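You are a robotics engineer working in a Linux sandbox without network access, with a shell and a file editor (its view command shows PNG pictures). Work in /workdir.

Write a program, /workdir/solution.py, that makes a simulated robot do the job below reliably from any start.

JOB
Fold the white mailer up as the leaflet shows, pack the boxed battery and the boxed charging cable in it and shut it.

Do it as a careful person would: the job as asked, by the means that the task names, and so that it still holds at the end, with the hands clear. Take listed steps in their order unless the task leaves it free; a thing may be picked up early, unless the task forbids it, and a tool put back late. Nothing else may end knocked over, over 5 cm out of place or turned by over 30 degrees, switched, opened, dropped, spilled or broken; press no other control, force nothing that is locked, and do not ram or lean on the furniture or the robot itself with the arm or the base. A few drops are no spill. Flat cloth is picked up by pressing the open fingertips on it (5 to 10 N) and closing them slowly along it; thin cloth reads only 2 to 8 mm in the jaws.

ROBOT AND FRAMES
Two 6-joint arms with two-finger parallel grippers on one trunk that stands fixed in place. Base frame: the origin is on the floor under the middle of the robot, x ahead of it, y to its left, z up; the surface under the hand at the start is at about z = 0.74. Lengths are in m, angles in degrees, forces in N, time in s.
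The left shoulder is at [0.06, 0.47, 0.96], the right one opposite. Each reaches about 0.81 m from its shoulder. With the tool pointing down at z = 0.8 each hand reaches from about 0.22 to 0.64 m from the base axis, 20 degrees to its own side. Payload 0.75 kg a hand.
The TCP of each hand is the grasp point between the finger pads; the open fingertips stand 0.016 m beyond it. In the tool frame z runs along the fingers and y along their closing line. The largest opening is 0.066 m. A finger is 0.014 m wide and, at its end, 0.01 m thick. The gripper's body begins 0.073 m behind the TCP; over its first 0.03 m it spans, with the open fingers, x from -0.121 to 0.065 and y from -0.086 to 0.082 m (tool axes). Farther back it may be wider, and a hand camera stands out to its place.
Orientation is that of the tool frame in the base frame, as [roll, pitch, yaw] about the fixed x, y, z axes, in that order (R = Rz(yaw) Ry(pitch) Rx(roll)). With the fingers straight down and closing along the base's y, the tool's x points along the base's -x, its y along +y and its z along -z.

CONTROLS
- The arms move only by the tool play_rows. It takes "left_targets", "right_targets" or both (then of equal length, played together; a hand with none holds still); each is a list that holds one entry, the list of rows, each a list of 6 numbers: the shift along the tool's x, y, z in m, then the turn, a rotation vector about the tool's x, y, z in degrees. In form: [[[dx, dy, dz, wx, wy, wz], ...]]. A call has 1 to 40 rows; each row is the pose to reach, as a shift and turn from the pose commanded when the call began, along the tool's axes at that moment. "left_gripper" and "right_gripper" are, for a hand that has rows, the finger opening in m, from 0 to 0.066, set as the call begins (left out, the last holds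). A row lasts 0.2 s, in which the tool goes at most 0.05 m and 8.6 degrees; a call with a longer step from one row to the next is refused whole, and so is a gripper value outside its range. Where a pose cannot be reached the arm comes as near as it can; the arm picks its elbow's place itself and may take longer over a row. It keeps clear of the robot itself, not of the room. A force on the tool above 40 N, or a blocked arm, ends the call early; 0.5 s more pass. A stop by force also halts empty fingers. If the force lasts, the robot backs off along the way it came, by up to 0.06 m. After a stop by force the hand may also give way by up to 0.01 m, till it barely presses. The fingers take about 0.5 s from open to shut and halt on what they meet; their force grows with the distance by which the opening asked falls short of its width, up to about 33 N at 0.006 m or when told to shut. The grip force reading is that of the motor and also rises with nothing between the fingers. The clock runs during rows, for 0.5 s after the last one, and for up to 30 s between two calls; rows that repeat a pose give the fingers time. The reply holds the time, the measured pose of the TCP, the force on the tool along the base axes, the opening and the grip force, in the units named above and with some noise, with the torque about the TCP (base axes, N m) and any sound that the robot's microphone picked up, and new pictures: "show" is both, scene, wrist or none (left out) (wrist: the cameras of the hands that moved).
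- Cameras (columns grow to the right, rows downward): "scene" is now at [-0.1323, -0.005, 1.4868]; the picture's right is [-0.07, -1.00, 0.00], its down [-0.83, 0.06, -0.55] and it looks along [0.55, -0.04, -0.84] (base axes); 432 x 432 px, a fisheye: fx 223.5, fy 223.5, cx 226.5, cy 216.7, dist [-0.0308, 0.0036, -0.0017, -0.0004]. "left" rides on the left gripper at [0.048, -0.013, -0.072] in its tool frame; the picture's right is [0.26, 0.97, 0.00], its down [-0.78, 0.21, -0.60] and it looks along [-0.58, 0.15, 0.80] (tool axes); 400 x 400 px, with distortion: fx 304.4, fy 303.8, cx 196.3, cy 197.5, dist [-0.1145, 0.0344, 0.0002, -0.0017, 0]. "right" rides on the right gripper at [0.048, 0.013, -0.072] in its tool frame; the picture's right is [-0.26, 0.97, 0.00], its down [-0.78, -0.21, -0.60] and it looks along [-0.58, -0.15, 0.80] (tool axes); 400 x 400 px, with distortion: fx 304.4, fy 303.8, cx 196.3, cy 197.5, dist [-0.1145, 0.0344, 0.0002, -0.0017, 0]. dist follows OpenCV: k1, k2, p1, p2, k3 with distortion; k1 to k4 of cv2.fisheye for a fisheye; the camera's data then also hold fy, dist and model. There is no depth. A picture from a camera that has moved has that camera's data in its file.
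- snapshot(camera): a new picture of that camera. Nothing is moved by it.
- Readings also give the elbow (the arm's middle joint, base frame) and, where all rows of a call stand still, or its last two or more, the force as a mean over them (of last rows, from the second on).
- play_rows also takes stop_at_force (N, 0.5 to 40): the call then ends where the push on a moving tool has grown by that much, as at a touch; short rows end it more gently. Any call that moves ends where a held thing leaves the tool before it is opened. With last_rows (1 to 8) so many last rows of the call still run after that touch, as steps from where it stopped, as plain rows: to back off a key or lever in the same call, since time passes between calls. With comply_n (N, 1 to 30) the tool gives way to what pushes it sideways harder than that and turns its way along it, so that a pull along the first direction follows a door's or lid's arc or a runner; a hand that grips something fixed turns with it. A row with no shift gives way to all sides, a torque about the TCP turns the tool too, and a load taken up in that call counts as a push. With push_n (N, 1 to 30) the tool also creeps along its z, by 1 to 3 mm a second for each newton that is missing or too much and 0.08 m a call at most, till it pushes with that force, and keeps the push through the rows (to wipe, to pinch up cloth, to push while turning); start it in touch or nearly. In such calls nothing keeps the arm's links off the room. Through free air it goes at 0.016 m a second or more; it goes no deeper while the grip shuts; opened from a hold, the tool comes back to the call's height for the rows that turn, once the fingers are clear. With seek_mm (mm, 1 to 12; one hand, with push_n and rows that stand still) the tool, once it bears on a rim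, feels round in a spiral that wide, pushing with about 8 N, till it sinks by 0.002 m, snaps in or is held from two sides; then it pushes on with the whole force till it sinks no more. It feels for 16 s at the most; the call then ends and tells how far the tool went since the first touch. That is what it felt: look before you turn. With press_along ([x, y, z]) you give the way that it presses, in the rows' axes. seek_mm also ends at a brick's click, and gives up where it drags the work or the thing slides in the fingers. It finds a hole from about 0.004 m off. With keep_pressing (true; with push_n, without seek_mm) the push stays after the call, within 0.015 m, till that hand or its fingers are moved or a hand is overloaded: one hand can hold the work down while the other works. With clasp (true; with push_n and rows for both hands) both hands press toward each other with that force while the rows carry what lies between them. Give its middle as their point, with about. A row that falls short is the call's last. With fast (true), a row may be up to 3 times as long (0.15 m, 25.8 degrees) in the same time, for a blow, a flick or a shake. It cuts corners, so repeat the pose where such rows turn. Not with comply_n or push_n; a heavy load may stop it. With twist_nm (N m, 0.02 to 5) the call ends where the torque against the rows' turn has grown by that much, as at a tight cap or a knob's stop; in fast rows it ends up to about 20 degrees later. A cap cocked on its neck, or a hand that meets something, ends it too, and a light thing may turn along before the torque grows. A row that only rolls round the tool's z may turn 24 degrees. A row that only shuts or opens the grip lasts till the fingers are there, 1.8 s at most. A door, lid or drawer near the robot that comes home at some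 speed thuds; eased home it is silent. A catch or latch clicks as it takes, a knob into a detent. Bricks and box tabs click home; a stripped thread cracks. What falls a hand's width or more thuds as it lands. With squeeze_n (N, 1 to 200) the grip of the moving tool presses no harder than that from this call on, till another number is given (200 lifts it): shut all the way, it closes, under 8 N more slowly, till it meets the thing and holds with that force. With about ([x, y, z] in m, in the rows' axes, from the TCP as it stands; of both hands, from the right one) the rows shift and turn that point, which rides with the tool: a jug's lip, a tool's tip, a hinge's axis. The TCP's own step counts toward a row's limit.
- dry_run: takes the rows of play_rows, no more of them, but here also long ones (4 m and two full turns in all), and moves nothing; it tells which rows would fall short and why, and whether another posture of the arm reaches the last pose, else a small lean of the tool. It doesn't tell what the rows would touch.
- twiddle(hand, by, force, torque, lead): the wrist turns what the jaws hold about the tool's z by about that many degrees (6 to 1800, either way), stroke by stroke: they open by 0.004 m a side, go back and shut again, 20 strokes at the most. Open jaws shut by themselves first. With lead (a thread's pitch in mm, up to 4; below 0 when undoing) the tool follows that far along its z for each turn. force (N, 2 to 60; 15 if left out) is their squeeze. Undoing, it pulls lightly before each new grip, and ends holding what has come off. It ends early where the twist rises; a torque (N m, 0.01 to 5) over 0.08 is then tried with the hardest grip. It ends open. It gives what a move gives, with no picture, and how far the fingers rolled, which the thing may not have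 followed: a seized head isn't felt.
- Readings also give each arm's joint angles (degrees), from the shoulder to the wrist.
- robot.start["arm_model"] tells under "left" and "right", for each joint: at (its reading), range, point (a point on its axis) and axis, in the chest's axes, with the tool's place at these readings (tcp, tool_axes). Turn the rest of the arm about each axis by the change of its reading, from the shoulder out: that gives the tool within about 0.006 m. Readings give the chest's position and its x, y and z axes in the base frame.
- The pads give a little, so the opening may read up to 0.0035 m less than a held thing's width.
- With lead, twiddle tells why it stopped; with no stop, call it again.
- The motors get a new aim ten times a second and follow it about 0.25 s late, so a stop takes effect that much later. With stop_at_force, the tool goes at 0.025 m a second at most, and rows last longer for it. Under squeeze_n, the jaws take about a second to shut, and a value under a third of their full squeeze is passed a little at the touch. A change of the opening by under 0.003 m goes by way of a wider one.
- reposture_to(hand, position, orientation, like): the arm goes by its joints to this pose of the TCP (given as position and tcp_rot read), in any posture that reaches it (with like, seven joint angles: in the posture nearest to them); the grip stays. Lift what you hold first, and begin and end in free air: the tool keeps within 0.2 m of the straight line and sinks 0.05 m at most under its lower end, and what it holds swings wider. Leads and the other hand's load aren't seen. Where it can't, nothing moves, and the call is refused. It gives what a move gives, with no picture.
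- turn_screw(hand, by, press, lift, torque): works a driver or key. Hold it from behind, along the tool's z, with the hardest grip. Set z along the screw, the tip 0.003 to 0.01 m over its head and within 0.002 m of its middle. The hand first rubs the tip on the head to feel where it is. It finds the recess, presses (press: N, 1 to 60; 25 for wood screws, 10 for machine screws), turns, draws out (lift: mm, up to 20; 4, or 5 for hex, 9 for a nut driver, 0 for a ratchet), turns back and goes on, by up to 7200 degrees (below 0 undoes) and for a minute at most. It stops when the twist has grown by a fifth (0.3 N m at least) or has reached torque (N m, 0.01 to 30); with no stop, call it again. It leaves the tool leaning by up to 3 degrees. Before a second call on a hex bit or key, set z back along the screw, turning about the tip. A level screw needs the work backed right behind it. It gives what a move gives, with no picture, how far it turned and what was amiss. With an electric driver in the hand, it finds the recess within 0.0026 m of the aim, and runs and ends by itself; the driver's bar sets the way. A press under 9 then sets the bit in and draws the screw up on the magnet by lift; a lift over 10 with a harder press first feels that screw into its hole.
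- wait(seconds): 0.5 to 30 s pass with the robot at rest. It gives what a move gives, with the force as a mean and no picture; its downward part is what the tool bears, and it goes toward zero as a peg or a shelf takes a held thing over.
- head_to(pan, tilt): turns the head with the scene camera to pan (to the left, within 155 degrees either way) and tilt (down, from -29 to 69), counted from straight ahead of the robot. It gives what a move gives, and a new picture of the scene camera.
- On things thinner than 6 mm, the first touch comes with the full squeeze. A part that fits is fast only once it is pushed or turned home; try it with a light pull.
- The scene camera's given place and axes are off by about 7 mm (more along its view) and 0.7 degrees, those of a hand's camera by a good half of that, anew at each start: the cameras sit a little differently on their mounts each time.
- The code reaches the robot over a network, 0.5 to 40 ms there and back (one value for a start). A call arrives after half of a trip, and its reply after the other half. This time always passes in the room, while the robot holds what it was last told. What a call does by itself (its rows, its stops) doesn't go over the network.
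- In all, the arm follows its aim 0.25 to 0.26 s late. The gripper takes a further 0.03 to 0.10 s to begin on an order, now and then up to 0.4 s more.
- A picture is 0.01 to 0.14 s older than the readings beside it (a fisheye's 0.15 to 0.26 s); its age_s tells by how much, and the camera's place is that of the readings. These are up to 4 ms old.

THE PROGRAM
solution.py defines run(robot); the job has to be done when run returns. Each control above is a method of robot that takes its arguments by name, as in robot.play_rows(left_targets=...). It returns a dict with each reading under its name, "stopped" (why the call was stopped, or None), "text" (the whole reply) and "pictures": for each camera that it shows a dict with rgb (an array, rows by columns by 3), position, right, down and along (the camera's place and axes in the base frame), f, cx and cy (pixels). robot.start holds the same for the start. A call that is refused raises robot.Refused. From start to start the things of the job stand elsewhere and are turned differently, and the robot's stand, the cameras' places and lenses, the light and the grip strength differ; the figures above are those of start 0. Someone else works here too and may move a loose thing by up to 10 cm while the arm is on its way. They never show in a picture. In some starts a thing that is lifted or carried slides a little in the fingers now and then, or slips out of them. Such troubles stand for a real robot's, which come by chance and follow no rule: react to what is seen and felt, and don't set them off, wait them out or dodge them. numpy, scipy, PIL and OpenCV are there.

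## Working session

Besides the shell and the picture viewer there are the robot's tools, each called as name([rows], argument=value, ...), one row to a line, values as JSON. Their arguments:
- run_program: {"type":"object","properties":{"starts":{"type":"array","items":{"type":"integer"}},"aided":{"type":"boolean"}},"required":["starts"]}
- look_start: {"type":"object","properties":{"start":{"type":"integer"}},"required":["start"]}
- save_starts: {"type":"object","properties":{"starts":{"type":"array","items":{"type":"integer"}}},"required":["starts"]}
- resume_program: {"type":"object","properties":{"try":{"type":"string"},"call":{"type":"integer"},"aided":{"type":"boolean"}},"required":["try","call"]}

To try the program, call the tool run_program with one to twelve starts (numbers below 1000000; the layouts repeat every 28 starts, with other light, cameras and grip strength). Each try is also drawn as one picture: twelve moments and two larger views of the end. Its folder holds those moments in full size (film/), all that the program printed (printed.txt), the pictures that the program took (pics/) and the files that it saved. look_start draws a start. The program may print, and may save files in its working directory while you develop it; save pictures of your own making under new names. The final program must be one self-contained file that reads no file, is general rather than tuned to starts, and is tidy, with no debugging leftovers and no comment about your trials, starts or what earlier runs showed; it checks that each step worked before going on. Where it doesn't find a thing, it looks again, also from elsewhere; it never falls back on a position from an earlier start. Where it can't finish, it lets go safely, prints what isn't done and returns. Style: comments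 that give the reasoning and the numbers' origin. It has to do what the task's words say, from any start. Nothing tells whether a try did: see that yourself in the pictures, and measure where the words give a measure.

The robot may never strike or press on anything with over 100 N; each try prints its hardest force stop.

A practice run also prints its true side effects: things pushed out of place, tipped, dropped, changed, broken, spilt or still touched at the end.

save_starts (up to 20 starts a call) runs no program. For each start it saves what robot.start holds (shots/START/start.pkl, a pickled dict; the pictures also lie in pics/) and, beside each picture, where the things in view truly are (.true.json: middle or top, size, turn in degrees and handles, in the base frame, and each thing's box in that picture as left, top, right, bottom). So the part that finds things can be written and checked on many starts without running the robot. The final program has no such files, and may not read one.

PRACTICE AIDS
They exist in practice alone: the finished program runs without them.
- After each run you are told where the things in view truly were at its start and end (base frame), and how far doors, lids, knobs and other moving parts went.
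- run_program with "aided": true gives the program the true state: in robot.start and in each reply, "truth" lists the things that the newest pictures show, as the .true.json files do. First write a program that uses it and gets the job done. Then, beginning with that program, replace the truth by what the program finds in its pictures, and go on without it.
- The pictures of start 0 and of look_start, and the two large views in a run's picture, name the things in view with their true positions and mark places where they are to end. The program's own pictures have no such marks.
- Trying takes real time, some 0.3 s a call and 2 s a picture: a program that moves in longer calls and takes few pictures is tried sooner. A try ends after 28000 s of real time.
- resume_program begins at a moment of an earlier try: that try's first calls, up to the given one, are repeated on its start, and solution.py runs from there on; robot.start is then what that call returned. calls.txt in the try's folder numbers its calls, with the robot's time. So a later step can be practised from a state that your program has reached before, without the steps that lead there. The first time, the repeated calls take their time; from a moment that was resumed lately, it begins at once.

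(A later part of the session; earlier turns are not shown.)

```bash
cd /workdir; cat m/pack.py
```

```text
# ---------------------------------------------------------------- packing
# The part of the table that the hands can reach.
TABLE_GRID = np.arange(190, 700, 3.), np.arange(-620, 620, 3.)
# The corners of that part of the mailer's floor which the wings and the tuck flap leave free.
FREE_FLOOR = np.array([[-80, -47], [80, 55]])
# The hand in a box's frame: across its width, the fingertips 4.5 mm over its underside, leaning by 12 degrees so that the
# body stays clear of the open lid.
GRASP = pose([0, 0, 4.5], tilt(RIGHT, 0, -12, -90))


def grasp_room(job, h, T):
    return min(job.room(h, T, WIDEST), job.room(h, shifted(T, Z * 40), WIDEST, job.cloud()))


def grasp_at(job, h, place):
    """The best pose in which the hand can take a box that lies at this place. A skew of 10 degrees still fits the jaws."""
    def merit(option):
        T, skew = option
        spare = min(job.rig.arm[h].spare(shifted(T, Z * z)) for z in (0, 90))
        return min(grasp_room(job, h, T), 20) + 30 * min(spare - 2, 0) - 0.2 * abs(skew) - gap(T, job.rig.arm[h].aim())[1] / 60
    options = [(mailer_pose(place + [0, 0, way + skew]) @ GRASP, skew) for way in (0, 180) for skew in (0, -10, 10)]
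    return max(options, key=merit)[0]


def sight_item(job, item, ruled_out=()):
    """Finds a box with the head's camera and gives it to the hand on its side."""
    for view in job.scenes():
        score, place = item.find(view, *TABLE_GRID, ruled_out)
        say('sight', item.name, round(score, 2), place)
        if score > 0.12:
            item.place, item.hand = place, RIGHT if place[1] < job.place[1] else LEFT
            return
    raise Failed(f'the {item.name} is not to be seen')


def corners_in_mailer(job, item):
    return apply(inv(mailer_pose(job.place)) @ mailer_pose(item.place), item.corners)


def lies_inside(job, item):
    if job.folds['outer', RIGHT] < 80 or item.place is None or item.standing:
        return False
    corners = corners_in_mailer(job, item)[:, :2]
    return (corners > FREE_FLOOR[0]).all() and (corners < FREE_FLOOR[1]).all()


def hover(job, item):
    """Measures a sighted box from above with the hand's camera, until two views agree within 5 mm and degrees. Returns the
    pose in which to take it, or None."""
    h, grasp = item.hand, None
    for roll, height in ((0, 90), (0, 62), (25, 95), (-25, 95), (0, 62)):
        T = grasp_at(job, h, item.place) @ pose(R=turn(X * roll))
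        T = shifted(T, Z * height if roll == 0 else -T[:3, 2] * height)
        if job.rig.arm[h].spare(T) < 0 or job.room(h, T, WIDEST, job.cloud()) < 3:
            continue
        job.travel(h, T, WIDEST)
        rise = item.measure(job.rig.view(h), item.place)
        if rise is not None:
            before, grasp = grasp, shifted(grasp_at(job, h, item.place), Z * rise)
            if lies_inside(job, item) or before is not None and max(gap(before, grasp)) < 5:
                break
    return grasp


def push_out(job, item):
    """Pushes a box away from the robot's platform, beside which the hand has no room to take it."""
    h, near = item.hand, apply(mailer_pose(item.place), item.corners)[:, 0].min()
    T = pose([near - 22, item.place[1], TABLE + 8], turn(Z * -90) @ tilt(h, 0, 27, 90))
    job.travel(h, shifted(T, Z * 40), 36)
    job.rig.move({h: [T, shifted(T, X * 70), shifted(T, [62, 0, 40])]}, step=8)


def draw(job, item, grasp):
    """Draws a box along with the fingertips pressed on its top: in the mailer to 6 mm inside the free floor, else toward the
    open table. One that stands on its edge is drawn crosswise, which lays it flat."""
    h, corners = item.hand, corners_in_mailer(job, item)[:, :2]
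    if (abs(corners.mean(0)) < PANELS['floor'][3][1, :2]).all():
        low, high = FREE_FLOOR + [[6], [-6]]
        way = mailer_pose(job.place)[:3, :2] @ (np.maximum(low - corners.min(0), 0) + np.minimum(high - corners.max(0), 0))
    else:
        way = 70 * unit([job.home[0] + 50 - item.place[0], -280 * h - item.place[1], 0])
    if item.standing:
        across = mailer_pose(item.place)[:3, 0]
        way = 40 * across * np.sign(across @ way or across[1] * h)
    top = grasp[:3, 3] + Z * (item.size[0 if item.standing else 2] - GRASP[2, 3])

    def merit(T):
        return min(min(job.room(h, P, 0, job.cloud()), 10 * job.rig.arm[h].spare(P))
                   for P in (T, shifted(T, way), shifted(T, Z * 50)))
    leans = [(side, back, spin) for side in (0, 12) for back in (-12, -25, 10) for spin in (-90, 0, 90)]
    T = max((pose(top + Z * tip_reach(R, Z), R) for R in (turn(Z * job.place[2]) @ tilt(h, *lean) for lean in leans)), key=merit)
    job.travel(h, shifted(T, Z * 50), 0)
    job.rig.move({h: [shifted(T, Z * 8), T]}, step=8)
    job.rig.press(h, -4 * Z)
    job.rig.move({h: shifted(T, way)}, step=4, rest=3)
    job.let_go(h, Z * 50)
    audit(job, 'packed', h)


def holds(job, item):
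    """Whether the shut jaws read the box's width; the pads give by up to 3.5 mm."""
    return job.rig.arm[item.hand].opening == 0 and abs(job.rig.width(item.hand) - item.size[0]) < 4


def release(job, item, opening=WIDEST):
    job.rig.grip({item.hand: opening}, squeeze_n=200)
    job.let_go(item.hand, Z * 45)


def take(job, item, T, opening):
    """Grips a box, lifts it and tells whether it is held. It is carried low, so that it would not fall far if it
    slipped."""
    rig, h = job.rig, item.hand
    job.travel(h, shifted(T, Z * 60), opening)
    item.taken = T
    rig.move({h: T}, step=8)
    # A finger that has landed on the box stays 11 mm too high, and shutting would then tip the box up.
    if rig.tip(h)[2, 3] < T[2, 3] + 6:
        rig.grip({h: 0}, squeeze_n=25)
    say('width', item.name, rig.width(h))
    if holds(job, item):
        skew = wrap(np.degrees(np.arctan2(T[1, 1], T[0, 1])) - 180 - item.place[2], 180)
        item.place, item.grasp = None, pose(R=turn(Z * skew)) @ GRASP
        rig.move({h: shifted(T, Z * (28 if opening == WIDEST else 80))}, step=8)
    if not holds(job, item):
        release(job, item, opening)
    return holds(job, item)


def pick(job, item):
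    """Finds a box and takes it, unless it turns out to lie in the mailer. Look-alikes are ruled out by the closer view, and
    a box that lies too near the platform or a wall, or stands on its edge, is first moved."""
    ruled_out = []
    for _ in range(7):
        job.park(*HANDS)
        sight_item(job, item, ruled_out)
        T = hover(job, item)
        if T is None:
            ruled_out, item.place = ruled_out + [item.place] if len(ruled_out) < 2 else [], None
            continue
        if lies_inside(job, item):
            return
        h, walls = item.hand, job.cloud()[job.cloud()[:, 2] > TABLE + 5]
        openings = [wide for wide in (WIDEST, item.size[0] + 7)
                    if np.min([hand_distance(T, w, walls) for w in (wide, item.size[0])], initial=9) > 0]
        if item.place[0] < 300 and job.room(h, T, WIDEST) < 20:
            push_out(job, item)
        elif item.standing or not openings or job.room(h, T, WIDEST) < 0:
            draw(job, item, T)
        elif take(job, item, T, openings[0]):
            return
    raise Failed(f'the {item.name} could not be picked up')


def work_area(job):
    """Points that the blank passes on its way to its working place, and those of the fingers that lift the side flaps."""
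    blank = np.concatenate(list(PANEL_POINTS.values()))
    fingers = [(h * x, y, 0) for h in HANDS for x in (225, 245) for y in (-25, -8, 10)]
    return np.concatenate([apply(mailer_pose(p), blank) for p in np.linspace(job.place, job.home, 5)]
                          + [apply(mailer_pose(job.home), fingers)])


def free_spot(job, item):
    """The nearest place on the box's own side with 75 mm of bare wood around it, outside the work area."""
    xs, ys = np.arange(0, 850, 4), np.arange(-550, 550, 4)
    wood = np.uint8(card_map(job.scene(), xs, ys) < -0.3)
    own = apply(mailer_pose(item.place), item.corners[:4] * 1.35)
    cv2.fillPoly(wood, [np.int32((own[:, :2] - [xs[0], ys[0]])[:, ::-1] / 4)], 1)
    wood = cv2.morphologyEx(wood, cv2.MORPH_CLOSE, np.ones((3, 3)))
    for x, y, _ in work_area(job):
        cv2.circle(wood, (int((y - ys[0]) / 4), int((x - xs[0]) / 4)), 3, 0, -1)
    room = 4 * cv2.distanceTransform(wood, cv2.DIST_L2, 5)
    merit = np.minimum(room, 75) - 0.1 * np.hypot(xs[:, None] - item.place[0], ys - item.place[1])
    merit[~np.outer((xs > 290) & (xs < 520), -item.hand * ys > 200)] = -np.inf
    i, j = np.unravel_index(merit.argmax(), merit.shape)
    say('spot', item.name, xs[i], ys[j], room[i, j])
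    return np.array([xs[i], ys[j], -90.])


def clear_way(job):
    """Sets aside any box that lies within 14 mm of the work area, so that the blank doesn't shove it along."""
    for item in job.items:
        if item.packed:
            continue
        for _ in range(4):
            job.park(*HANDS)
            sight_item(job, item)
            local = abs(apply(inv(mailer_pose(item.place)), work_area(job))[:, :2]) - item.size[:2] / 2
            if np.hypot(*np.maximum(local, 0).T).min() > 14:
                break
            spot = free_spot(job, item)
            pick(job, item)
            h = item.hand
            T = grasp_at(job, h, spot)
            job.travel(h, shifted(T, Z * 28))
            job.rig.move({h: T}, step=8)
            release(job, item)
            item.place = spot
        else:
            raise Failed(f'the {item.name} stays in the way')


def put_in(job, item):
    """Lays the held box crosswise in the mailer. The hand has room only within 27 mm of the middle, so the first box is
    then pushed to its end. The second goes beside it or, if that leaves no room, on top: both together are 34 mm high."""
    rig, h = job.rig, item.hand
    others = [corners_in_mailer(job, other)[:, 0] for other in job.items if other.packed]
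    x, item.level = h * 20, 0
    if others:
        end = np.sign(others[0].mean())
        x = -27 * end
        if (end * others[0]).min() < 2 or abs(others[0].mean()) < 38:
            x, item.level = np.clip(others[0].mean(), -24, 24), job.items[0].size[2]
    floor = CARD + item.level
    T, beside = shifted(item.grasp, [x, 2.5, floor]), shifted(item.grasp, [h * 190, -18, 0])
    job.travel(h, job.world(shifted(beside, Z * 30)))
    if not holds(job, item):
        return release(job, item)
    # 82 mm clears the 58 mm wall.
    job.move({h: [shifted(beside, Z * 82), shifted(T, [0, -6, 82 - floor])]}, step=20)
    slip = item.slip(rig.view(h), rig.tip(h) @ inv(item.grasp)) if holds(job, item) else None
    # A box that hangs askew is set down beside the mailer to be taken anew; a small slip is made up for.
    if slip is None or abs(slip[1]) > 15 or abs(slip[3]) > 20:
        job.move({h: [shifted(beside, Z * z) for z in ((82, 22, 4) if holds(job, item) else (82,))]}, step=15)
        return release(job, item)
    T = pose([x, 2.5 - slip[1], floor + max(0, -slip[2])], turn(Z * -slip[5])) @ item.grasp
    job.move({h: [shifted(T, Z * 60), shifted(T, Z * 8), T]}, step=7)
    rig.grip({h: item.size[0] + 7}, squeeze_n=200)
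    job.move({h: shifted(T, [0, -3, 26])}, step=7)
    if not others:
        # The shut fingers go down beside the box and push it till it is 46 mm from the middle.
        rig.grip({h: 0})
        job.move({h: [shifted(T, [-h * 46, -3, 26]), shifted(T, [-h * 46, 0, 2]), shifted(T, [-h * 8, 0, 2]),
                      shifted(T, [-h * 13, 0, 4])]}, step=6)
    job.move({h: shifted(T, [0, -10, 95])})


def seen_inside(job, item):
    """Looks for the box in the mailer; once it has been carried, with the other hand's camera too."""
    for h in (item.hand, -item.hand):
        job.park(-h)
        if item.measure(job.look(h), job.place) is not None:
            return lies_inside(job, item)
        if item.taken is None:
            break
    item.place = None
    return False


def pack(job, item):
    """Takes the box and puts it in until it is seen inside. One that was lost on the way is looked for again."""
    for _ in range(6):
        if not seen_inside(job, item):
            pick(job, item)
        if lies_inside(job, item):
            item.packed = True
            audit(job, 'packed', item.hand)
            return
        put_in(job, item)
    raise Failed(f'the {item.name} did not get into the mailer')
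```

```bash
cd /workdir; sed -n 1,290p m/fold.py
```

```text
# ---------------------------------------------------------------- laying out
def set_up(job):
    """Finds the flat mailer, calibrates the arms and the head's camera on it and chooses its working place."""
    for h in HANDS:
        job.rig.reposture(h, PARK[h])
    job.rig.call('head_to', pan=0, tilt=HEAD_TILT)
    job.sight()
    for _ in range(3):
        before = job.place
        place = calibrate(job)
        job.sight()
        # The calibration holds only if the blank lay still throughout.
        if place is not None and max(abs(job.place - before)) < 2.5:
            job.scene_error, job.place = mailer_pose(place) @ inv(mailer_pose(job.place)), place
            # Both hands reach all folds with the floor's middle at x = 330 to 375, and folding draws it some 12 mm toward
            # the robot. The finger that lifts the front wall (its edge is at 112) needs 13 mm of table before it.
            job.home = np.array([np.clip(table_edge(job.scene()) + 125, 350, 362), 0, -90.])
            audit(job, f'set up, home {job.home} scene error {place - before}')
            return
    raise Failed('the hand cameras did not make out the flat mailer')


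def dragging(job, h, goal):
    """The path of a fingertip that is pressed on the blank on its way to the goal, at the spot with the most room."""
    def path(x, y, side, back):
        R = turn(Z * job.home[2]) @ tilt(h, side, back, 0)
        return [pose(apply(mailer_pose(p), [h * x, y, CARD + tip_reach(R, Z)]), R) for p in np.linspace(job.place, goal, 6)]

    def merit(poses):
        return min(job.room(h, T, 0) for T in poses[::5] + [shifted(poses[0], Z * 25)])
    paths = [path(*spot, *lean) for lean in ((18, 0), (26, -12), (34, -24))
             for spot in ((120, 85), (120, 0), (180, 0), (75, 85))]
    return max(paths, key=lambda poses: min(merit(poses), 40) + min(joint_room(ik(h, T)) for T in poses).clip(max=9) * 10)


def square_up(job):
    """Slides the flat blank to its working place under two fingertips."""
    for attempt in range(8):
        clear_way(job)
        if all(abs(job.place - job.home) < [6, 8, 2.5]):
            return
        start = job.place
        # The fingertips grip the card hardly better than the table does, so a remainder is overshot.
        goal = start + (job.home - start) * (1.25 if attempt else 1)
        paths = {h: dragging(job, h, goal) for h in HANDS}
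        for h in HANDS:
            job.travel(h, shifted(paths[h][0], Z * 25), 0)
        job.sight()
        # The fingers come down only if the blank still lies where it did before they set out.
        if max(abs(job.place - start)) < 12:
            job.rig.move({h: [shifted(paths[h][0], Z * z) for z in (8, 3, 0)] for h in HANDS}, step=8)
            job.rig.move({h: paths[h][0] for h in HANDS}, push={h: -5 * Z for h in HANDS}, rest=2)
            job.rig.move({h: paths[h][1:] for h in HANDS}, step=5)
            job.rig.move({h: [paths[h][-1], shifted(paths[h][-1], Z * 25)] for h in HANDS}, push={h: 0 * Z for h in HANDS})
            job.place = goal
        job.park(*HANDS)
        job.sight()
        audit(job, 'dragged')
    raise Failed('the flat mailer would not slide')


# ---------------------------------------------------------------- folding
def keyed(knots, step=9):
    """Rows at even steps of the first column, interpolated between the knots."""
    knots = np.array(knots, float)
    return [knots[0]] + [k for a, b in zip(knots, knots[1:]) for k in np.linspace(a, b, int(abs(b[0] - a[0]) / step) + 2)[1:]]


def leading(R, p, direction, opening=0):
    """Pose that puts the outer edge of the finger that leads in this direction at p."""
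    return pose(p - R[:, 1] * (10 + opening / 2) * np.sign(R[:, 1] @ direction), R)


def lifting(h, name, across, knots, sink=0):
    """Poses along an arc about a panel's hinge, `across` mm along that hinge, with a finger's outer edge leading. knots:
    angle, radius, the hand's three tilt angles."""
    _, hinge, away, _ = PANELS[name]
    return [leading(tilt(h, *lean), hinge + across * abs(np.cross(away, Z)) + radius * (away * cos(angle) + Z * sin(angle))
                    + CARD / 2 * (away * sin(angle) - Z * cos(angle)) - Z * sink, -away)
            for angle, radius, *lean in keyed(knots)]


def catch_edge(job, h, name, across, length, lean):
    """The fingertips are too blunt to get under flat card, but one that is pressed against its edge lifts it by friction.
    Puts the finger on the table before the edge of a panel of this length and leaves it pressing on that edge. Returns how
    far under the model's table the finger has to be aimed."""
    def at(angle, radius, sink):
        return lifting(h, name, across, [(angle, length + radius, *lean)], sink)[0]
    job.approach(h, at(0, 8, 0), 0, Z * 15)
    # The edge is only 1.8 mm high, so the table is felt for: aimed 4 mm into it, the finger stops on it.
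    job.move({h: at(0, 8, 4)}, step=5)
    sink = at(0, 8, 0)[2, 3] - job.where(h)[2, 3] + 1
    if sink < -6:
        raise Failed('something lies under the finger')
    # Aimed 7 mm past the edge, the soft arm presses a few newtons. A first short lift leaves the crease a little open, so
    # that the edge meets the finger well above its very tip the second time.
    job.move({h: [at(0, 8, sink), at(0, -7, sink)]}, step=3)
    job.move({h: [at(a, -7, sink) for a in (11, 22, 33, 44)]}, step=6, rest=3)
    audit(job, f'pass1 {name} sink {sink:.1f}', h)
    job.move({h: [at(36, 8, sink), at(18, 9, sink), at(0, 7, sink - 1), at(0, -6, sink - 1)]}, step=6)
    return sink - 1


def pinching(folds, name, x, y, pitch, flip):
    """Pose of a hand that holds a panel at this point of the flat blank, its fingers lying in the panel's plane. pitch: 0
    from the panel's side, 90 from its far end; flip: which finger is on the inside."""
    z = -np.array([np.sign(x) * cos(pitch), sin(pitch), 0])
    return frames(folds)[name] @ pose([x, y, CARD / 2], np.c_[np.cross(Z * flip, z), Z * flip, z])


def pinch(job, h, T, opening, squeeze=200):
    """Shuts the fingers on a panel and tells whether they hold it."""
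    job.approach(h, T, opening, -T[:3, 2] * 45)
    job.move({h: T}, step=7)
    job.rig.grip({h: 0}, squeeze_n=squeeze)
    audit(job, f'pinch w{job.rig.width(h):.1f}', -h)
    # Empty jaws read up to 0.2 mm, jaws with card 0.6 mm or more.
    if job.rig.width(h) < 0.4:
        unpinch(job, h)
        return False
    return True


def unpinch(job, h):
    job.rig.grip({h: 26}, squeeze_n=200)
    job.let_go(h, -job.aim(h)[:3, 2] * 45)


def swept(name, angles):
    """Guesses for Job.look: one panel at each of these angles."""
    return [{name: a} for a in angles]


def raise_front(job):
    """The right hand holds the floor down while a left finger lifts the front wall and bends it over to 150 degrees."""
    h, angles = LEFT, swept('front', range(1, 100, 5))
    job.look(h, angles)
    job.hold(RIGHT, 57, 44, (25, 15, 211), 56)
    for _ in range(4):
        job.look(h, angles)
        if job.folds['front'] > 72:
            # The hinge's stop at 150 degrees allows no more than this at rest.
            job.folds['front'] = min(job.folds['front'], 86)
            return raise_back_ear(job)
        sink = catch_edge(job, h, 'front', -45, 58, (4, 24, 0))
        up = [(0, 50, 4, 24, 0), (45, 50, 10, 10, 0), (75, 44, 15, -4, 3)]
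        over = [up[-1], (110, 44, 22, -2, 3), (152, 46, 29, 2, 3)]
        job.move({h: lifting(h, 'front', -45, up, sink)}, step=5, rest=0)
        job.move({h: lifting(h, 'front', -45, over)}, step=6)
        job.rig.wait(6)
        audit(job, 'front peak', h)
        job.move({h: lifting(h, 'front', -45, over[:0:-1] + [(62, 48, 15, -4, 3)])}, step=8)
        # The ears have met the flat side flaps on the way and stay bent back a little.
        job.folds.update({'front': 86, ('front ear', LEFT): -9, ('front ear', RIGHT): -9})
        job.let_go(h, np.array([0, -10, 40]))
    raise Failed('the front wall would not come up')


def raise_back_ear(job):
    """The back wall has no free edge, as the lid hangs on it. So its ear is bent up to 62 degrees, to serve as a handle."""
    h, ear = LEFT, ('back ear', LEFT)
    for _ in range(4):
        job.look(h, swept(ear, range(1, 90, 5)))
        if job.folds[ear] > 48:
            return job.let_go(RIGHT)
        sink = catch_edge(job, h, ear, 76, 48.6, (-5, -8, 95))
        up = [(0, 41, -5, -8, 95), (45, 41, 3, -5, 100), (75, 35, 12, -3, 105), (112, 36, 24, -1, 110)]
        job.move({h: lifting(h, ear, 76, up, sink)}, step=4.5)
        job.rig.wait(5)
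        job.move({h: lifting(h, ear, 76, [up[-1], (40, 40, 20, -1, 110)], sink)}, step=8)
        job.folds[ear] = 62
        job.let_go(h, np.array([-20, 0, 40]))
    raise Failed('an ear of the back wall would not come up')


def raise_back(job):
    """The right hand holds the side flap down while the left one takes the back wall by its ear and bends it over."""
    h, ear = LEFT, ('back ear', LEFT)

    def path(*knots):
        return [pinching({'back': wall, ear: angle}, ear, -88.4 - 28, 53.6 + 46, pitch, -1)
                for wall, angle, pitch in keyed(knots, 7)]
    # Wall angle, ear angle and pitch of the fingers. The ear is turned outward as the wall comes over, which keeps the hand
    # off the card. It is aimed 13 degrees past the hinge's stop, since ear and grip give way.
    over = [(70, 28, 41), (105, -40, 40), (163, -70, 29)]
    for _ in range(4):
        job.look(h, swept('back', range(1, 100, 4)))
        if job.folds['back'] > 78:
            return
        job.hold(RIGHT, 180, 0, (24, 0, 0), WIDEST, 17)
        wall = job.folds['back']
        start = (wall, job.folds[ear], np.interp(wall, (0, 70), (23, 41)))
        if pinch(job, h, path(start)[0], 26, 15):
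            job.move({h: path(start, *(knot for knot in over if knot[0] > wall))}, step=5)
            job.rig.wait(6)
            audit(job, 'back peak', RIGHT)
            job.move({h: path(*over[:0:-1], (93, 10, 41))}, step=5)
            job.folds.update({'back': 87, ear: -12, ('back ear', RIGHT): -9})
            unpinch(job, h)
        job.let_go(RIGHT)
        job.park(RIGHT)
    raise Failed('the back wall would not come up')


def front_grip(h, x, lean):
    """Pose of a hand that holds the upright front wall 20 mm deep."""
    return pose([h * x, -53.6, 38], tilt(h, lean, 0, 0))


def hold_front(job, h, x=52, lean=30):
    """Takes the front wall where it leans and sets it upright. Held so, it is the stop that the side wall closes on."""
    T = front_grip(h, x, lean)
    for _ in range(3):
        if pinch(job, h, shifted(T, -Y * 46 * cos(job.folds['front'])), 30):
            job.move({h: T}, step=2)
            job.rig.steady(h)
            job.folds['front'] = 89
            return
        job.look(h)
    raise Failed('the fingers missed the front wall')


def bring_home(job):
    """Puts the mailer back in its working place if it has crept or been moved out of the hands' reach. It is taken by the
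    front wall or, once the bent tuck flap hangs over that, by a side wall."""
    def merit(option):
        (h, T), cloud = option, job.cloud()
        return min(job.room(h, job.world(T), 30, cloud[cloud[:, 2] > TABLE + 65]), job.room(h, mailer_pose(job.home) @ T, 30),
                   10 * job.rig.arm[h].spare(job.world(shifted(T, -T[:3, 2] * 45))))
    off = job.place - job.home
    # Once the wings are folded, the hands have more room toward the robot.
    slack = [35, 24, 11] if job.folds['wing', RIGHT] > 60 and off[0] < 0 else [15, 20, 9]
    if np.linalg.norm(off / slack) < 1 or job.folds['lid'] > 30:
        return
    if job.folds['front'] < 60:
        return square_up(job)
    clear_way(job)
    if job.folds['tuck'] < 20:
        grips = [(h, x, lean) for h in HANDS for x, lean in ((52, 30), (52, 12), (24, 6))]
        h, x, lean = max(grips, key=lambda grip: merit((grip[0], front_grip(*grip))))
        hold_front(job, h, x, lean)
    else:
        h, T = max(((h, pose([h * 88.3, -32, 44], tilt(h, 0, back, 90))) for h in HANDS for back in (-37, -41, -45)), key=merit)
        if merit((h, T)) < 0 or not pinch(job, h, T, 30):
            job.look(h)
            raise Failed('a side wall could not be taken')
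    job.rig.move({h: [mailer_pose(place) @ job.aim(h) for place in np.linspace(job.place, job.home, 6)]}, step=5)
    job.place = job.home
    unpinch(job, h)
    job.park(h)


def overfold(job, h, name, path, peak, way_in, way_out):
    """Pushes a panel past its place, holds it there till the crease has set and lets it come back. path gives the pushing
    hand's pose at each angle."""
    start = min(job.folds[name] - 18, -22)
    job.approach(h, path(start), 0, way_in)
    job.move({h: [path(a) for a, in keyed([[start], [peak]], 10)]}, step=7)
    job.rig.wait(5)
    audit(job, f'peak {name}', h, -h)
    job.move({h: [path(a) for a, in keyed([[peak], [66]], 10)]}, step=10, rest=0)
    job.move({h: shifted(job.aim(h), way_out)})
    job.folds[name] = 88


def fold_ears(job, h):
    """Folds both ears of one side in. They have to rest at 80 degrees or more, or they block the side wall."""
    # Where on the ear to push, the hand's tilt at the start and at the end, and the angle to aim at.
    for wall, sign, along, up, first, last, peak in (('back', 1, 35, 33, (52, -14, 155), (52, -19, 153), 160),
                                                     ('front', -1, 36, 27, (39, -1, 65), (44, -1, 66), 154)):
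        ear = (wall + ' ear', h)

        def path(a):
            R = tilt(h, *np.add(first, np.subtract(last, first) * max(a, 0) / 147))
            folds = {wall: np.interp(a, (0, 90), (job.folds[wall], 92)), ear: a}
            return pushing(folds, ear, h * (88.4 + along), sign * (53.6 + up), R)
        overfold(job, h, ear, path, peak, np.array([h * 15, 0, 20]), np.array([h * 25, 0, 25]))


def side(h, outer, top, inner):
    """The fold angles of one side flap."""
    return {('outer', h): outer, ('top', h): top, ('inner', h): inner}


def polar(h, angle, radius, y):
    """A point on an arc about the side wall's hinge."""
    return np.array([h * (90.7 + radius * cos(angle)), y, CARD / 2 + radius * sin(angle)])
```

```bash
cd /workdir; sed -n 290,560p m/fold.py
```

```text
def raise_side(job, h):
    """Lifts the side flap by its end, gets the finger under it and sweeps it past upright. It comes back to about 50
    degrees."""
    def sweep(*knots):
        return [leading(tilt(h, *lean), polar(h, a, r, -8), -h * X) for a, r, *lean in keyed(knots)[1:]]
    end = ('inner', h)
    sink = catch_edge(job, h, end, -8, 56.4, (-8, -8, 90))
    up = [(0, 50, -8, -8, 90), (25, 50, 4, -4, 90), (45, 47, 19, 0, 90), (62, 39, 32, 0, 90)]
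    job.move({h: lifting(h, end, -8, up, sink)}, step=5)
    job.move({h: sweep((23, 88, 32, 0, 90), (60, 88, 36, 0, 88), (108, 88, 44, -4, 82))}, step=8)
    job.rig.wait(4)
    audit(job, 'side peak', h)
    job.move({h: sweep((108, 88, 44, -4, 82), (54, 92, 34, 0, 88), (42, 122, 30, 0, 90))}, step=12)
    job.folds.update(side(h, 49, 6, 14))


def nudge_back(job, h):
    """Sets the back wall upright by a push on the lid's wing. If it leans out, its ears stand too high for the side wall to
    roll over them."""
    def path(*angles):
        return [pushing({'back': a}, ('wing', h), h * 114, 185, tilt(h, 35, 8, 175)) for a, in keyed(np.c_[list(angles)], 4)]
    job.approach(h, path(72)[0], 0, np.array([h * 15, 5, 10]))
    job.move({h: path(72, 97)}, step=6, rest=3)
    job.move({h: path(97, 76)}, step=8)
    job.folds['back'] = 88


def astride(h, x, z, lean=0, opening=0):
    """Pose of a hand over the side wall with its outer finger's inside at x. The locked wall's middle is at x = 88."""
    return pose([h * (x - opening / 2 * cos(lean)), -4, z + opening / 2 * sin(lean)], tilt(h, lean, -3, -90))


def roll_in(job, h):
    """Rolls the inner wall over the ears. Left to itself the flap would bend at the wrong one of the top's two creases."""
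    def lead(x, z, lean, opening=0):
        return leading(tilt(h, lean, -3, -90), np.array([h * x, -4, z]), -h * X, opening)

    def arc(opening, *knots):
        return [leading(tilt(h, lean, -3, -90), polar(h, a, r, -4), -h * X, opening) for a, r, lean in keyed(knots)]

    def push(inward, down):
        return {h: mailer_pose(job.place)[:3, :3] @ [-h * inward, 0, -down]}
    wide = 42
    # The shut fingers stand the flap up against the held front wall.
    job.approach(h, lead(170, 40, 14), 0, np.array([h * 8, 0, 30]))
    job.move({h: lead(170, 40, 14)}, rest=0)
    job.move({h: arc(0, (30, 74, 14), (60, 70, 15), (94, 68, 8))}, step=6)
    # A stroke inward and down, within 10 mm of the upper crease, bends that crease, and holding it for 4 s sets it.
    job.move({h: lead(82, 66, 0)}, step=2, push=push(5, 4), rest=4)
    job.move({h: lead(79, 61, -8)}, step=2, push=push(4, 8), rest=4)
    job.move({h: lead(79, 60, -8)}, step=2, push=push(2, 10), rest=22)
    audit(job, 'stroke', h)
    job.move({h: lead(79, 61, -5)}, push=push(0, 0))
    job.move({h: [lead(95, 75, 0), lead(120, 105, 10)]}, step=6)
    # The open hand brings the wall up again, its inner finger leading the inner wall's end over the ears, and comes down
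    # astride of both walls.
    job.move({h: lead(122, 88, 19, wide)}, grip={h: wide}, step=8, rest=2)
    job.move({h: arc(wide, (66, 76, 19), (80, 69, 19), (115, 66, 19))}, step=5)
    job.move({h: [astride(h, 91, 40, 15, wide), astride(h, 91, 19, 3, wide)]}, step=3, push=push(2, 0))
    audit(job, 'astride', h)


def seat(job, h):
    """Pinches the rolled-over wall and strokes it down till its two tabs have clicked into the floor."""
    rig = job.rig
    # The full grip lays the inner wall flat; under a light one the fingers slide and only draw it down. Further rounds take
    # it higher up, for a longer stroke.
    for top, squeeze in ((18, 3), (26, 5), (26, 8), (26, 3)):
        job.move({h: astride(h, 88, top)}, step=4, push={h: 0 * Z})
        rig.grip({h: 0}, squeeze_n=200)
        audit(job, f'shut w{rig.width(h):.1f}', h)
        rig.grip({h: 0}, rest=6, squeeze_n=squeeze)
        job.move({h: astride(h, 88, 14)}, push={h: -4 * Z}, step=1, rest=3)
        rig.grip({h: 24}, squeeze_n=200)
        if rig.clicks >= 2:
            break
    job.move({h: [astride(h, 88, 20), astride(h, 88, 110)]}, push={h: 0 * Z})
    job.folds.update(side(h, 90, 90, 90))


def fold_side(job, h):
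    """Ears in, side wall up, inner wall rolled over and locked. A look before each part tells which one is due."""
    states = [side(h, 90, 90, 90)] + [side(h, outer, top, inner) for outer in (0, 15, 30, 40, 50, 60)
                                      for top, inner in ((0, 0), (5, 15), (5, 35), (55, 15), (55, 35), (55, 60))]
    hold_front(job, -h)
    for _ in range(5):
        job.look(h, states)
        outer = job.folds['outer', h]
        # An unlocked wall may stand upright too, so both tabs must have been heard as well.
        if outer > 80 and job.rig.clicks >= 2:
            job.rig.clicks = 0
            job.folds.update({(name, h): 90 for name in ('outer', 'top', 'inner', 'front ear', 'back ear')})
            unpinch(job, -h)
            job.park(-h)
            job.look(h)
            return
        if outer < 30:
            fold_ears(job, h)
            raise_side(job, h)
        elif outer < 80:
            if job.folds['outer', -h] < 80:
                nudge_back(job, h)
            roll_in(job, h)
            seat(job, h)
        else:
            job.approach(h, astride(h, 88, 50), 24, Z * 40)
            seat(job, h)
    raise Failed(f'the {NAME[h]} side wall would not lock')


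# ---------------------------------------------------------------- shutting
def tuck_grip(job, h, lid, tuck):
    """Pose of a hand that holds the tuck flap from its end, 29 mm deep."""
    return pinching({'back': job.folds['back'], 'lid': lid, 'tuck': tuck}, 'tuck', h * 35, 215.5 + 24, 71, h)


def hold_tuck(job, h):
    """Takes the tuck flap where it was seen or else, as it shows poorly against the leaflet, where a bent one rests."""
    for tuck in (job.folds['tuck'], 28, 55):
        if pinch(job, h, tuck_grip(job, h, job.folds['lid'], tuck), 50):
            job.folds['tuck'] = tuck
            return
        job.look(h)
    raise Failed('the fingers missed the tuck flap')


def fold_wing(job, h):
    """One hand holds the open lid by its tuck flap while the other bends the wing so far that it stays inside the walls."""
    wing = ('wing', h)

    def path(a):
        R = tilt(h, *np.add((48, 20, 178), np.array((12, -35, -7)) * max(a, 0) / 160))
        return pushing({'back': job.folds['back'], wing: a}, wing, h * (82.3 + 36), 111.6 + 60, R)
    for _ in range(4):
        job.park(h)
        job.look(-h, swept(wing, range(1, 100, 10)))
        if job.folds[wing] > 70:
            return
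        hold_tuck(job, -h)
        job.rig.steady(-h)
        overfold(job, h, wing, path, 162, np.array([h * 30, 5, 15]), np.array([h * 25, 0, 10]))
        job.folds[wing] = 94
        unpinch(job, -h)
    raise Failed(f'the {NAME[h]} wing would not stay folded')


def back_up(job):
    """Sets the left fingertips against the back wall, so that the light mailer can neither slide nor tip backward."""
    T = pushing({'back': job.folds['back'] + 1}, 'back', -47, 53.6 + 45, tilt(LEFT, 56, 24, 180))
    if gap(job.aim(LEFT), T)[0] > 15:
        job.approach(LEFT, T, 0, np.array([-18, 16, 12]))
    job.move({LEFT: T}, step=4, push={LEFT: 0 * Z})
    job.rig.steady(LEFT)


def bend_tuck(job):
    """Creases the tuck flap to rest at 58 degrees. That makes it yield before the lid does when the lid is shut, yet leaves
    it the spring with which it holds on to the front wall."""
    h = RIGHT

    def path(*knots):
        return [tuck_grip(job, h, lid, tuck) for tuck, lid in keyed(knots, 6)]
    for _ in range(3):
        back_up(job)
        job.look(h)
        hold_tuck(job, h)
        job.rig.press(h, -2 * Z)
        job.move({h: path((job.folds['tuck'], 0), (100, 0))}, step=7)
        job.rig.wait(5)
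        audit(job, f'tuck peak w{job.rig.width(h):.1f}', h, -h)
        held = job.rig.width(h) > 0.4
        # It is let go with the lid where that rests; a lid that sprang after the fingers would be caught by them.
        job.move({h: path((100, 0), (60, max(job.folds['lid'], 0)))}, step=7, push={h: 0 * Z})
        job.folds['tuck'] = 55
        unpinch(job, h)
        if held:
            return
    raise Failed('the tuck flap slid out of the fingers')


def lid_hand(lean):
    """Orientation of the hand that shuts the lid, its closing line toward the front and the way from a fingertip's lower edge
    to its middle. It works at x = -25: beside the front wall's notch and nearly opposite the left hand."""
    R = turn(X * -lean) @ tilt(RIGHT, 20, 0, 180)
    return R, R[:, 1] * np.sign(-R[1, 1]), 7 * R[:, 0] * np.sign(R[2, 0])


def lower_lid(job, wide):
    """The tuck flap clears the front wall only if it is bent by 100 degrees or more when the lid passes 65. So the open jaws
    go astride of the crease between the two, the front finger bending the flap while the hand draws the lid down."""
    def on_tuck(lid, tuck, lean):
        (R, forward, up), edge = lid_hand(lean), 10 * (lid + tuck + lean < 90)
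        p = on_panel({'back': 86, 'lid': lid + 4, 'tuck': tuck}, 'tuck', -25, 215.5 + 30 + edge)[0]
        return pose(p - forward * (wide / 2 + edge) + up, R)
    # Progress, the lid's angle from upright (the back wall rests 4 degrees short of that), tuck angle and the hand's lean.
    knots = [(0, -3, 32, -10), (20, -3, 52, -8), (55, 5, 85, 0), (83, 30, 95, 0), (107, 47, 110, 0), (131, 66, 112, -18)]
    start = job.folds['lid'] - 3 if job.folds['lid'] > 12 else -3
    path = [on_tuck(max(lid, start), tuck, lean) for _, lid, tuck, lean in keyed(knots, 6)]
    job.approach(RIGHT, path[0], wide, Z * 8)
    job.move({RIGHT: path}, step=5.5)
    audit(job, 'lid 66', RIGHT)


def press_lid(job, wide):
    """The rear finger presses the lid home until the front one rests on the rim, and holds it there for the crease to set."""
    def on_lid(lid, lean):
        R, forward, up = lid_hand(lean)
        return pose(on_panel({'back': 86, 'lid': lid + 4}, 'lid', -25, 215.5 - 40)[0] + forward * wide / 2 + up, R)
    path = [on_lid(*knot) for knot in keyed([(66, -18), (76, -2), (90, -2)], 3)]
    if gap(job.aim(RIGHT), path[0])[0] > 60:
        job.approach(RIGHT, path[0], wide)
    job.move({RIGHT: path}, step=4)
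    job.rig.press(RIGHT, -5 * Z)
    job.rig.wait(8)
    audit(job, 'pressed', RIGHT)
    job.let_go(RIGHT, Z * 60)
    job.folds.update({'lid': 94, 'tuck': 86})


def open_lid(job):
    """Stands the lid up again after its tuck flap has come down outside the front wall. The flap then sticks out about level,
    where it can be taken from the side."""
    def path(first, last):
        return [pinching({**job.folds, 'lid': lid, 'tuck': 38}, 'tuck', 58, 215.5 + 30, 8, -1)
                for lid, in keyed([[first], [last]], 6)]
    if pinch(job, RIGHT, path(job.folds['lid'], 0)[0], 44):
        job.rig.press(RIGHT, -3 * Z)
        job.move({RIGHT: path(job.folds['lid'], -12)}, step=6)
        job.rig.wait(5)
        audit(job, 'reopened', RIGHT)
        job.move({RIGHT: path(-12, 6)}, step=6, push={RIGHT: 0 * Z})
        job.folds.update({'lid': 6, 'tuck': 38})
        unpinch(job, RIGHT)


def shut_lid(job):
    """Shuts the lid. It stays down only with the tuck flap inside; otherwise it springs back to 58 degrees."""
    states = [{'lid': lid, 'tuck': tuck} for lid in range(1, 96, 6) for tuck in (32, 55, 70, 85)]
    # With this opening the rear finger just meets the lid when the front one has bent the flap far enough.
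    wide, creased = 43, True
    for _ in range(8):
        job.look(RIGHT, states)
        if job.folds['lid'] + job.folds['back'] > 173:
            return job.let_go(LEFT, np.array([-18, 16, 12]))
        back_up(job)
        job.look(RIGHT)
        if job.folds['lid'] > 68:
            press_lid(job, wide)
        elif job.folds['lid'] > 25:
            open_lid(job)
            creased = False
        elif not creased:
            bend_tuck(job)
            creased = True
        else:
            lower_lid(job, wide)
            press_lid(job, wide)
    raise Failed('the lid did not stay shut')
```

```bash
cd /workdir; cat m/dev.py; cat tmp/inj.py; cat tmp/ce.py; cat tmp/ce2.py
```

```text
import pickle,traceback,time
LOG=[]; TRUTH={}; SEEN={}; LOOKS=[]; DEV=dict(adopt=False,first=0,last=99,resume=None,audit=True)
def say(*a):
    np.set_printoptions(precision=1,suppress=True,linewidth=250)
    open('out.txt','a').write(' '.join(str(x) for x in a).replace('np.float64','').replace('np.float32','').replace('array','')+'\n')
def note_call(rig,name,r):
    rig.n=getattr(rig,'n',0)+1
    if 'truth' in r and r.get('pictures'): TRUTH['last']=parse_truth(r['truth'])
    LOG.append(dict(n=rig.n,name=name,r={k:v for k,v in r.items() if k!='pictures'},arm={h:dict(a.__dict__) for h,a in rig.arm.items()}))
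    extra=[l[:110] for l in r['text'].split('\n') if l.strip() and not l.startswith(('left_','right_','time','chest','head ','taken','stops so far')) and 'joints allow' not in l]
    if extra: say('call',rig.n,extra)
def flat(o):
    if type(o).__name__ in CLS: return ('@obj',type(o).__name__,flat(o.__dict__))
    if isinstance(o,dict): return {k:flat(v) for k,v in o.items()}
    if isinstance(o,list): return [flat(v) for v in o]
    return o
CLS=('Job','Rig','Arm','View','Item')
def unflat(o):
    if isinstance(o,tuple) and len(o)==3 and isinstance(o[0],str) and o[0]=='@obj':
        x=object.__new__(globals()[o[1]]); x.__dict__.update(unflat(o[2])); return x
    if isinstance(o,dict): return {k:unflat(v) for k,v in o.items()}
    if isinstance(o,list): return [unflat(v) for v in o]
    return o
def ckpt(job,name):
    rb=job.rig.robot; job.rig.robot=None; job.rig.last={k:v for k,v in job.rig.last.items() if k!='pictures'}
    pickle.dump(flat(job),open(f'ck_{name}.pkl','wb')); job.rig.robot=rb
    open(f'ck_{name}.txt','w').write(repr(sig(job.rig.last)))
def sig(r): return [float(r['time_s'])/100]+[float(x) for x in list(r['left_position'])+list(r['right_position'])]
def restore(robot,path):
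    job=unflat(pickle.load(open('/workdir/runs/'+path,'rb'))); job.rig.robot=robot
    job.folds={**dict.fromkeys(PANELS,0),**job.folds}
    for i in job.items: i.__dict__.setdefault('packed',DEV['first']>7); i.__dict__.setdefault('taken',None); i.__dict__.setdefault('level',0); i.__dict__.setdefault('hand',i.__dict__.get('side'))
    return job
TN={'front wall':'front','back wall':'back','lid':'lid','tuck flap':'tuck','white mailer':'floor','boxed battery':'battery','boxed charging cable':'cable'}
for _s in HANDS:
    for _a,_b in (('front ear','front ear'),('back ear','back ear'),('lid wing','wing'),('outer wall','outer'),('wall top','top'),('inner wall','inner')): TN[NAME[_s]+' '+_a]=(_b,_s)
def short(n): return n if isinstance(n,str) else NAME[n[1]][0].upper()+''.join(w[0] for w in n[0].split())
def fmt(folds): return ' '.join(f'{short(n)}={a:.0f}' for n,a in folds.items() if abs(a)>0.9 or n in SEEN)
def parse_truth(things): return {TN.get(x['name'].replace('white mailer ',''),x['name']):x for x in things}
def true_state(job,t):
    folds={n:t[n]['now'] for n in PANELS if n in t and 'now' in t[n]}
    TRUTH.setdefault('folds',{}).update(folds); allf={**job.folds,**TRUTH['folds']}; F=frames(allf)
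    known=[n for n in folds if n in ('front','back','lid','tuck') and (PANELS[n][0]=='floor' or PANELS[n][0] in folds) or n[0]=='outer']
    A=np.array([apply(F[n],PANELS[n][1]) for n in known]+([[0,0,0]] if 'floor' in t else []))
    Bw=np.array([t[n]['pivot'] for n in known]+([t['floor']['centre']] if 'floor' in t else []))*1000
    if len(A)<2: return None,folds,allf
    f=lambda x:np.r_[(apply(mailer_pose(x),A)-Bw)[:,:2].ravel(),(x[2]-t['floor']['yaw'])*2 if 'floor' in t else 0]
    p=least_squares(f,job.place).x
    if not job.bias.any() and not any(job.folds.values()): job.bias=job.place-p; say('bias',job.bias); job.bias[2]=0
    return p+job.bias,folds,allf
def gather(job,cams,t=None):
    t=dict(t or {})
    for c in cams:
        r=job.rig.robot.snapshot(camera=c); job.rig.n+=1; t.update(parse_truth(r.get('truth',[])))
    return t
def aided(job): return 'truth' in job.rig.robot.start
def audit(job,tag,*hands):
    if not aided(job): return say('A',job.rig.n,tag)
    t=gather(job,[NAME[h] for h in hands]+['scene']); p,folds,allf=true_state(job,t)
    new={n:a for n,a in folds.items() if abs(a-SEEN.get(n,999 if abs(a)>1 else 0))>1.5}; SEEN.update(new)
    e=[(job.where(h)[:3,3]-job.aim(h)[:3,3]).round() for h in hands[:1]]
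    its=[(i.name,apply(inv(mailer_pose(job.place)),np.array(t[i.name]['centre'])*1000+[*job.bias[:2],0]),round(wrap(t[i.name]['yaw']-job.place[2],180))) for i in job.items if i.name in t and tag=='packed']
    say('T',job.rig.n,tag,'off',None if p is None else p-job.place,*e,*(['tilt',t['floor']['tilt']] if t.get('floor',{}).get('tilt') else []),fmt(new),*its)
def keep(view): return dict(rgb=view.rgb.astype(np.uint8),K=view.K,dist=view.dist,fisheye=view.fisheye,camera=view.camera)
def audit_look(job,h,view,guesses,found):
    rec=dict(kind='look',n=job.rig.n,h=h,view=keep(view),place=job.place,folds=dict(job.folds),guesses=guesses,arm={k:(job.rig.tip(k),job.rig.width(k)) for k in HANDS}); LOOKS.append(rec)
    q=found and f'share {found[2].share:.2f} n {len(found[2].index)} doubt {max(found[2].doubt[:3]):.1f}'
    if not aided(job): say('L',job.rig.n,q,found and found[0]-job.place,found and fmt(found[1])); return found
    p,folds,allf=true_state(job,gather(job,['scene'],TRUTH['last'])); rec.update(tplace=p,tfolds=allf)
    if p is None: p=job.place
    say('L',job.rig.n,q,'moved',p-job.place,'err',found and found[0]-p,found and ' '.join(f'{short(n)}={folds.get(n,np.nan):.0f}/{a:.0f}' for n,a in found[1].items() if abs(a-folds.get(n,a))>3 or n in (guesses or [{}])[0]))
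    if DEV['adopt']: return p,{n:(90 if a==90 and abs(allf.get(n,0)-90)<5 else allf.get(n,a)) for n,a in {**job.folds,**(guesses or [{}])[0]}.items()},Fit(0,np.zeros(3),1,0,0,0)
    return found
def true_item(item):
    t=TRUTH.get('last',{}).get(item.name)
    return t and np.r_[np.array(t['centre'][:2])*1000,t['yaw']]+DEV['job'].bias
def audit_item(item,view,score,place,fit):
    t=true_item(item); LOOKS.append(dict(kind='item',n=DEV['job'].rig.n,name=item.name,view=keep(view),place=place,tplace=t))
    e=place+(fit.x[:3] if fit else 0)-(0 if t is None else t); e[2]=wrap(e[2],180)
    say('I',DEV['job'].rig.n,item.name,f'score {score:.2f}',fit and f'share {fit.share:.2f} n {len(fit.index)} z {fit.x[3]:.1f}','at' if t is None else 'err',e)
def audit_held(item,view,T,fit):
    job=DEV['job']; t=TRUTH.get('last',{}).get(item.name); h=item.hand
    LOOKS.append(dict(kind='held',n=job.rig.n,name=item.name,view=keep(view),T=T,truth=t,bias=getattr(job,'bias',0)))
    say('H',job.rig.n,item.name,'w',round(job.rig.width(h),1),fit and (round(fit.share,2),fit.x),t and (apply(inv(T),np.array(t['centre'])*1000+[*job.bias[:2],0])-Z*item.size[2]/2,t.get('tilt')))
def check_hands(rig,paths,grip):
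    worst=999
    for i in range(0,max(map(len,paths.values()))):
        T={h:fk(h,(paths[h][min(i,len(paths[h])-1)][0] if h in paths else rig.arm[h].q)+rig.arm[h].zero) for h in HANDS}
        if gap(T[LEFT],T[RIGHT])[0]>400: continue
        w={h:(grip or {}).get(h,rig.arm[h].opening) for h in HANDS}
        worst=min(worst,*(np.min(hand_distance(T[h],w[h],np.concatenate(hand_points(T[-h],w[-h])))) for h in HANDS))
    if worst<18: say('HANDS',rig.n+1,round(worst))
def note_trouble(job,e): say('TROUBLE',job.rig.n,repr(e)[:160],[f'{f.name}:{f.lineno}' for f in traceback.extract_tb(e.__traceback__)][1:]); audit(job,'trouble')
def run(robot):
    t0=time.time()
    try:
        if robot.start['time_s']>1:
            import glob
            f=min(sorted(glob.glob('/workdir/runs/*/ck_*.txt'))[::-1],key=lambda f:np.abs(np.array(eval(open(f).read()))-sig(robot.start)).sum())[14:-3]
            say('resumed',f); DEV['first']=int(f.split('_')[-1][:-1]); DEV['first']-=(f<'075' and DEV['first']>3); job=restore(robot,f+'pkl'); job.rig.last=robot.start
        else: job=Job(robot); job.bias=np.zeros(3)
        DEV['job']=job
        for k,(title,step) in enumerate(STEPS):
            if DEV['first']<=k<=DEV['last']:
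                if k: ckpt(job,k)
                say('==',k,title,'call',getattr(job.rig,'n',0),'t',job.rig.last['time_s'],'real',round(time.time()-t0))
                if not carry_out(job,title,step): raise Failed('gave up')
        audit(job,'packed'); ckpt(job,DEV['last']+1); say('== END call',job.rig.n,'t',job.rig.last['time_s'],'real',round(time.time()-t0))
    except Exception as e: say('FAIL',repr(e)[:200],[f'{f.name}:{f.lineno}' for f in traceback.extract_tb(e.__traceback__)][1:])
    finally: pickle.dump(LOG,open('log.pkl','wb')); pickle.dump(LOOKS,open('looks.pkl','wb'))

# ---- development only: provokes faults to exercise the recovery branches
import os
PLANS=[('drop:cable:0.6','lid14'),('drop:battery:0.6','move:11:45,-50,0'),('drop:battery:0.8','lid10'),('drop:cable:0.8','move:10:40,45,-8'),
       ('miss:cable:14','drop:battery:0.5','lid12'),('tip:cable:14','move:8:-30,60,10'),('drop:battery:0.7','drop:cable:0.52','move:11:-15,50,10'),
       ('tip:battery:11','drop:cable:0.7')]
F={}
_run,_lower,_seat,_take,_move,_carry=run,lower_lid,seat,take,Job.move,carry_out
def due(prefix):
    for f in list(F['plan']):
        if f.startswith(prefix): F['plan'].remove(f); say('INJECT',f); return f
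def run(robot):
    for k in range(99):
        try: os.mkdir(f'/workdir/tmp/locks/{k}'); break
        except FileExistsError: pass
    F['plan']=list(PLANS[k%len(PLANS)]); say('PLAN',k,F['plan']); _run(robot)
def lower_lid(job,wide):
    f=due('lid')
    if f: job.place=np.r_[apply(mailer_pose(job.place),[0,-int(f[3:]),0])[:2],job.place[2]]
    _lower(job,wide)
def seat(job,h):
    if due('noseat'):
        job.move({h:[astride(h,88,20),astride(h,88,110)]},push={h:0*Z}); job.folds.update(side(h,90,90,90))
    else: _seat(job,h)
def take(job,item,T,opening):
    f=due('tip:'+item.name)
    if f:
        T=shifted(T,T[:3,1]*[1,1,0]*int(f.split(':')[2])); h=item.hand; item.taken=T
        job.travel(h,shifted(T,Z*60),opening); job.rig.move({h:shifted(T,Z*4)},step=8); job.rig.move({h:T},step=2); job.rig.grip({h:0},squeeze_n=25); release(job,item); audit(job,'packed',h); return False
    f=due('miss:'+item.name)
    return _take(job,item,shifted(T,T[:3,1]*[1,1,0]*int(f.split(':')[2])) if f else T,opening)
def moved(self,targets,**o):
    if o.get('step')==20:
        (h,(A,B)),=targets.items(); item=[i for i in self.items if i.hand==h and i.place is None and i.taken is not None and not i.packed][0]
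        f=due('drop:'+item.name)
        if f:
            _move(self,{h:[A,between(A,B,float(f.split(':')[2]))]},**o); self.rig.grip({h:WIDEST}); self.rig.grip({h:0}); audit(self,'packed',h)
            return _move(self,{h:B},**o)
    return _move(self,targets,**o)
Job.move=moved
def carry_out(job,title,step):
    f=due('move:%d:'%[t for t,_ in STEPS].index(title))
    if f:
        home,place=job.home,job.place; job.home=place+eval(f.split(':')[2])
        try: bring_home(job)
        except Failed as e: say('could not inject',e); withdraw(job)
        job.home,job.place=home,place; audit(job,'shoved')
    return _carry(job,title,step)
import glob,pickle,re
exec(open('/workdir/solution.py').read().split('# ---- development only')[0])
np.set_printoptions(precision=1,suppress=True,linewidth=200)
def show(run,a,b,h):
    for e in pickle.load(open(f'/workdir/runs/{run}/log.pkl','rb')):
        r=e['r']
        if a<=e['n']<=b and 'left_position' in r:
            rig=object.__new__(Rig); rig.last=r; A=e['arm'][h]; T=fk(h,rig.read_joints(h)+A['zero']); M=fk(h,A['q']+A['zero'])
            print(' ',e['n'],e['name'][:5],'tip',T[:3,3]-Z*TABLE,'aim',M[:3,3]-Z*TABLE,'F',r[NAME[h]+'_wrist_force'],'S' if r['stopped'] else '')
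if __name__=='__main__':
    show('080_start115',184,186,-1); show('080_start115',229,231,-1); show('080_start115',274,278,-1); print(); show('080_start125',154,156,-1);show('080_start125',199,203,-1)
exec(open('/workdir/tmp/ce.py').read().split('def show')[0])
S={}
for f in sorted(glob.glob('/workdir/runs/0[78][07-9]*/log.pkl')):
    if '/070' in f: continue
    L=[e for e in pickle.load(open(f,'rb')) if 'left_position' in e['r'] and e['name']=='play_rows']
    for h in HANDS:
        def st(e):
            rig=object.__new__(Rig); rig.last=e['r']; A=e['arm'][h]; return fk(h,rig.read_joints(h)+A['zero'])[:3,3],fk(h,A['q']+A['zero']),np.array(e['r'][NAME[h]+'_wrist_force'])
        for a,b in zip(L,L[1:]):
            A,B=a['arm'][h],b['arm'][h]
            if A['opening']!=0 or A['force'].any() or B['force'].any(): continue
            (p,M,F),(p2,M2,F2)=st(a),st(b); d=M2[:3,3]-M[:3,3]
            if M[2,3]<TABLE and 14.5<np.hypot(*d[:2])<15.5:
                kind='front' if abs(d[0])>10 else 'ear' if M[0,3]>390 else 'side'
                S.setdefault((kind,h),[]).append(((p2-p)[:2]@unit(d[:2]),p2[2]-p[2],np.linalg.norm(F2)))
for k,v in S.items():
    v=np.array(v); print(k,len(v),'slid',np.sort(v[:,0])[:9],'median',np.median(v[:,0]).round(1),'max',v[:,0].max().round(1),'dz',np.percentile(v[:,1],[0,50,100]),'F',np.percentile(v[:,2],[50,90,100]))
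```

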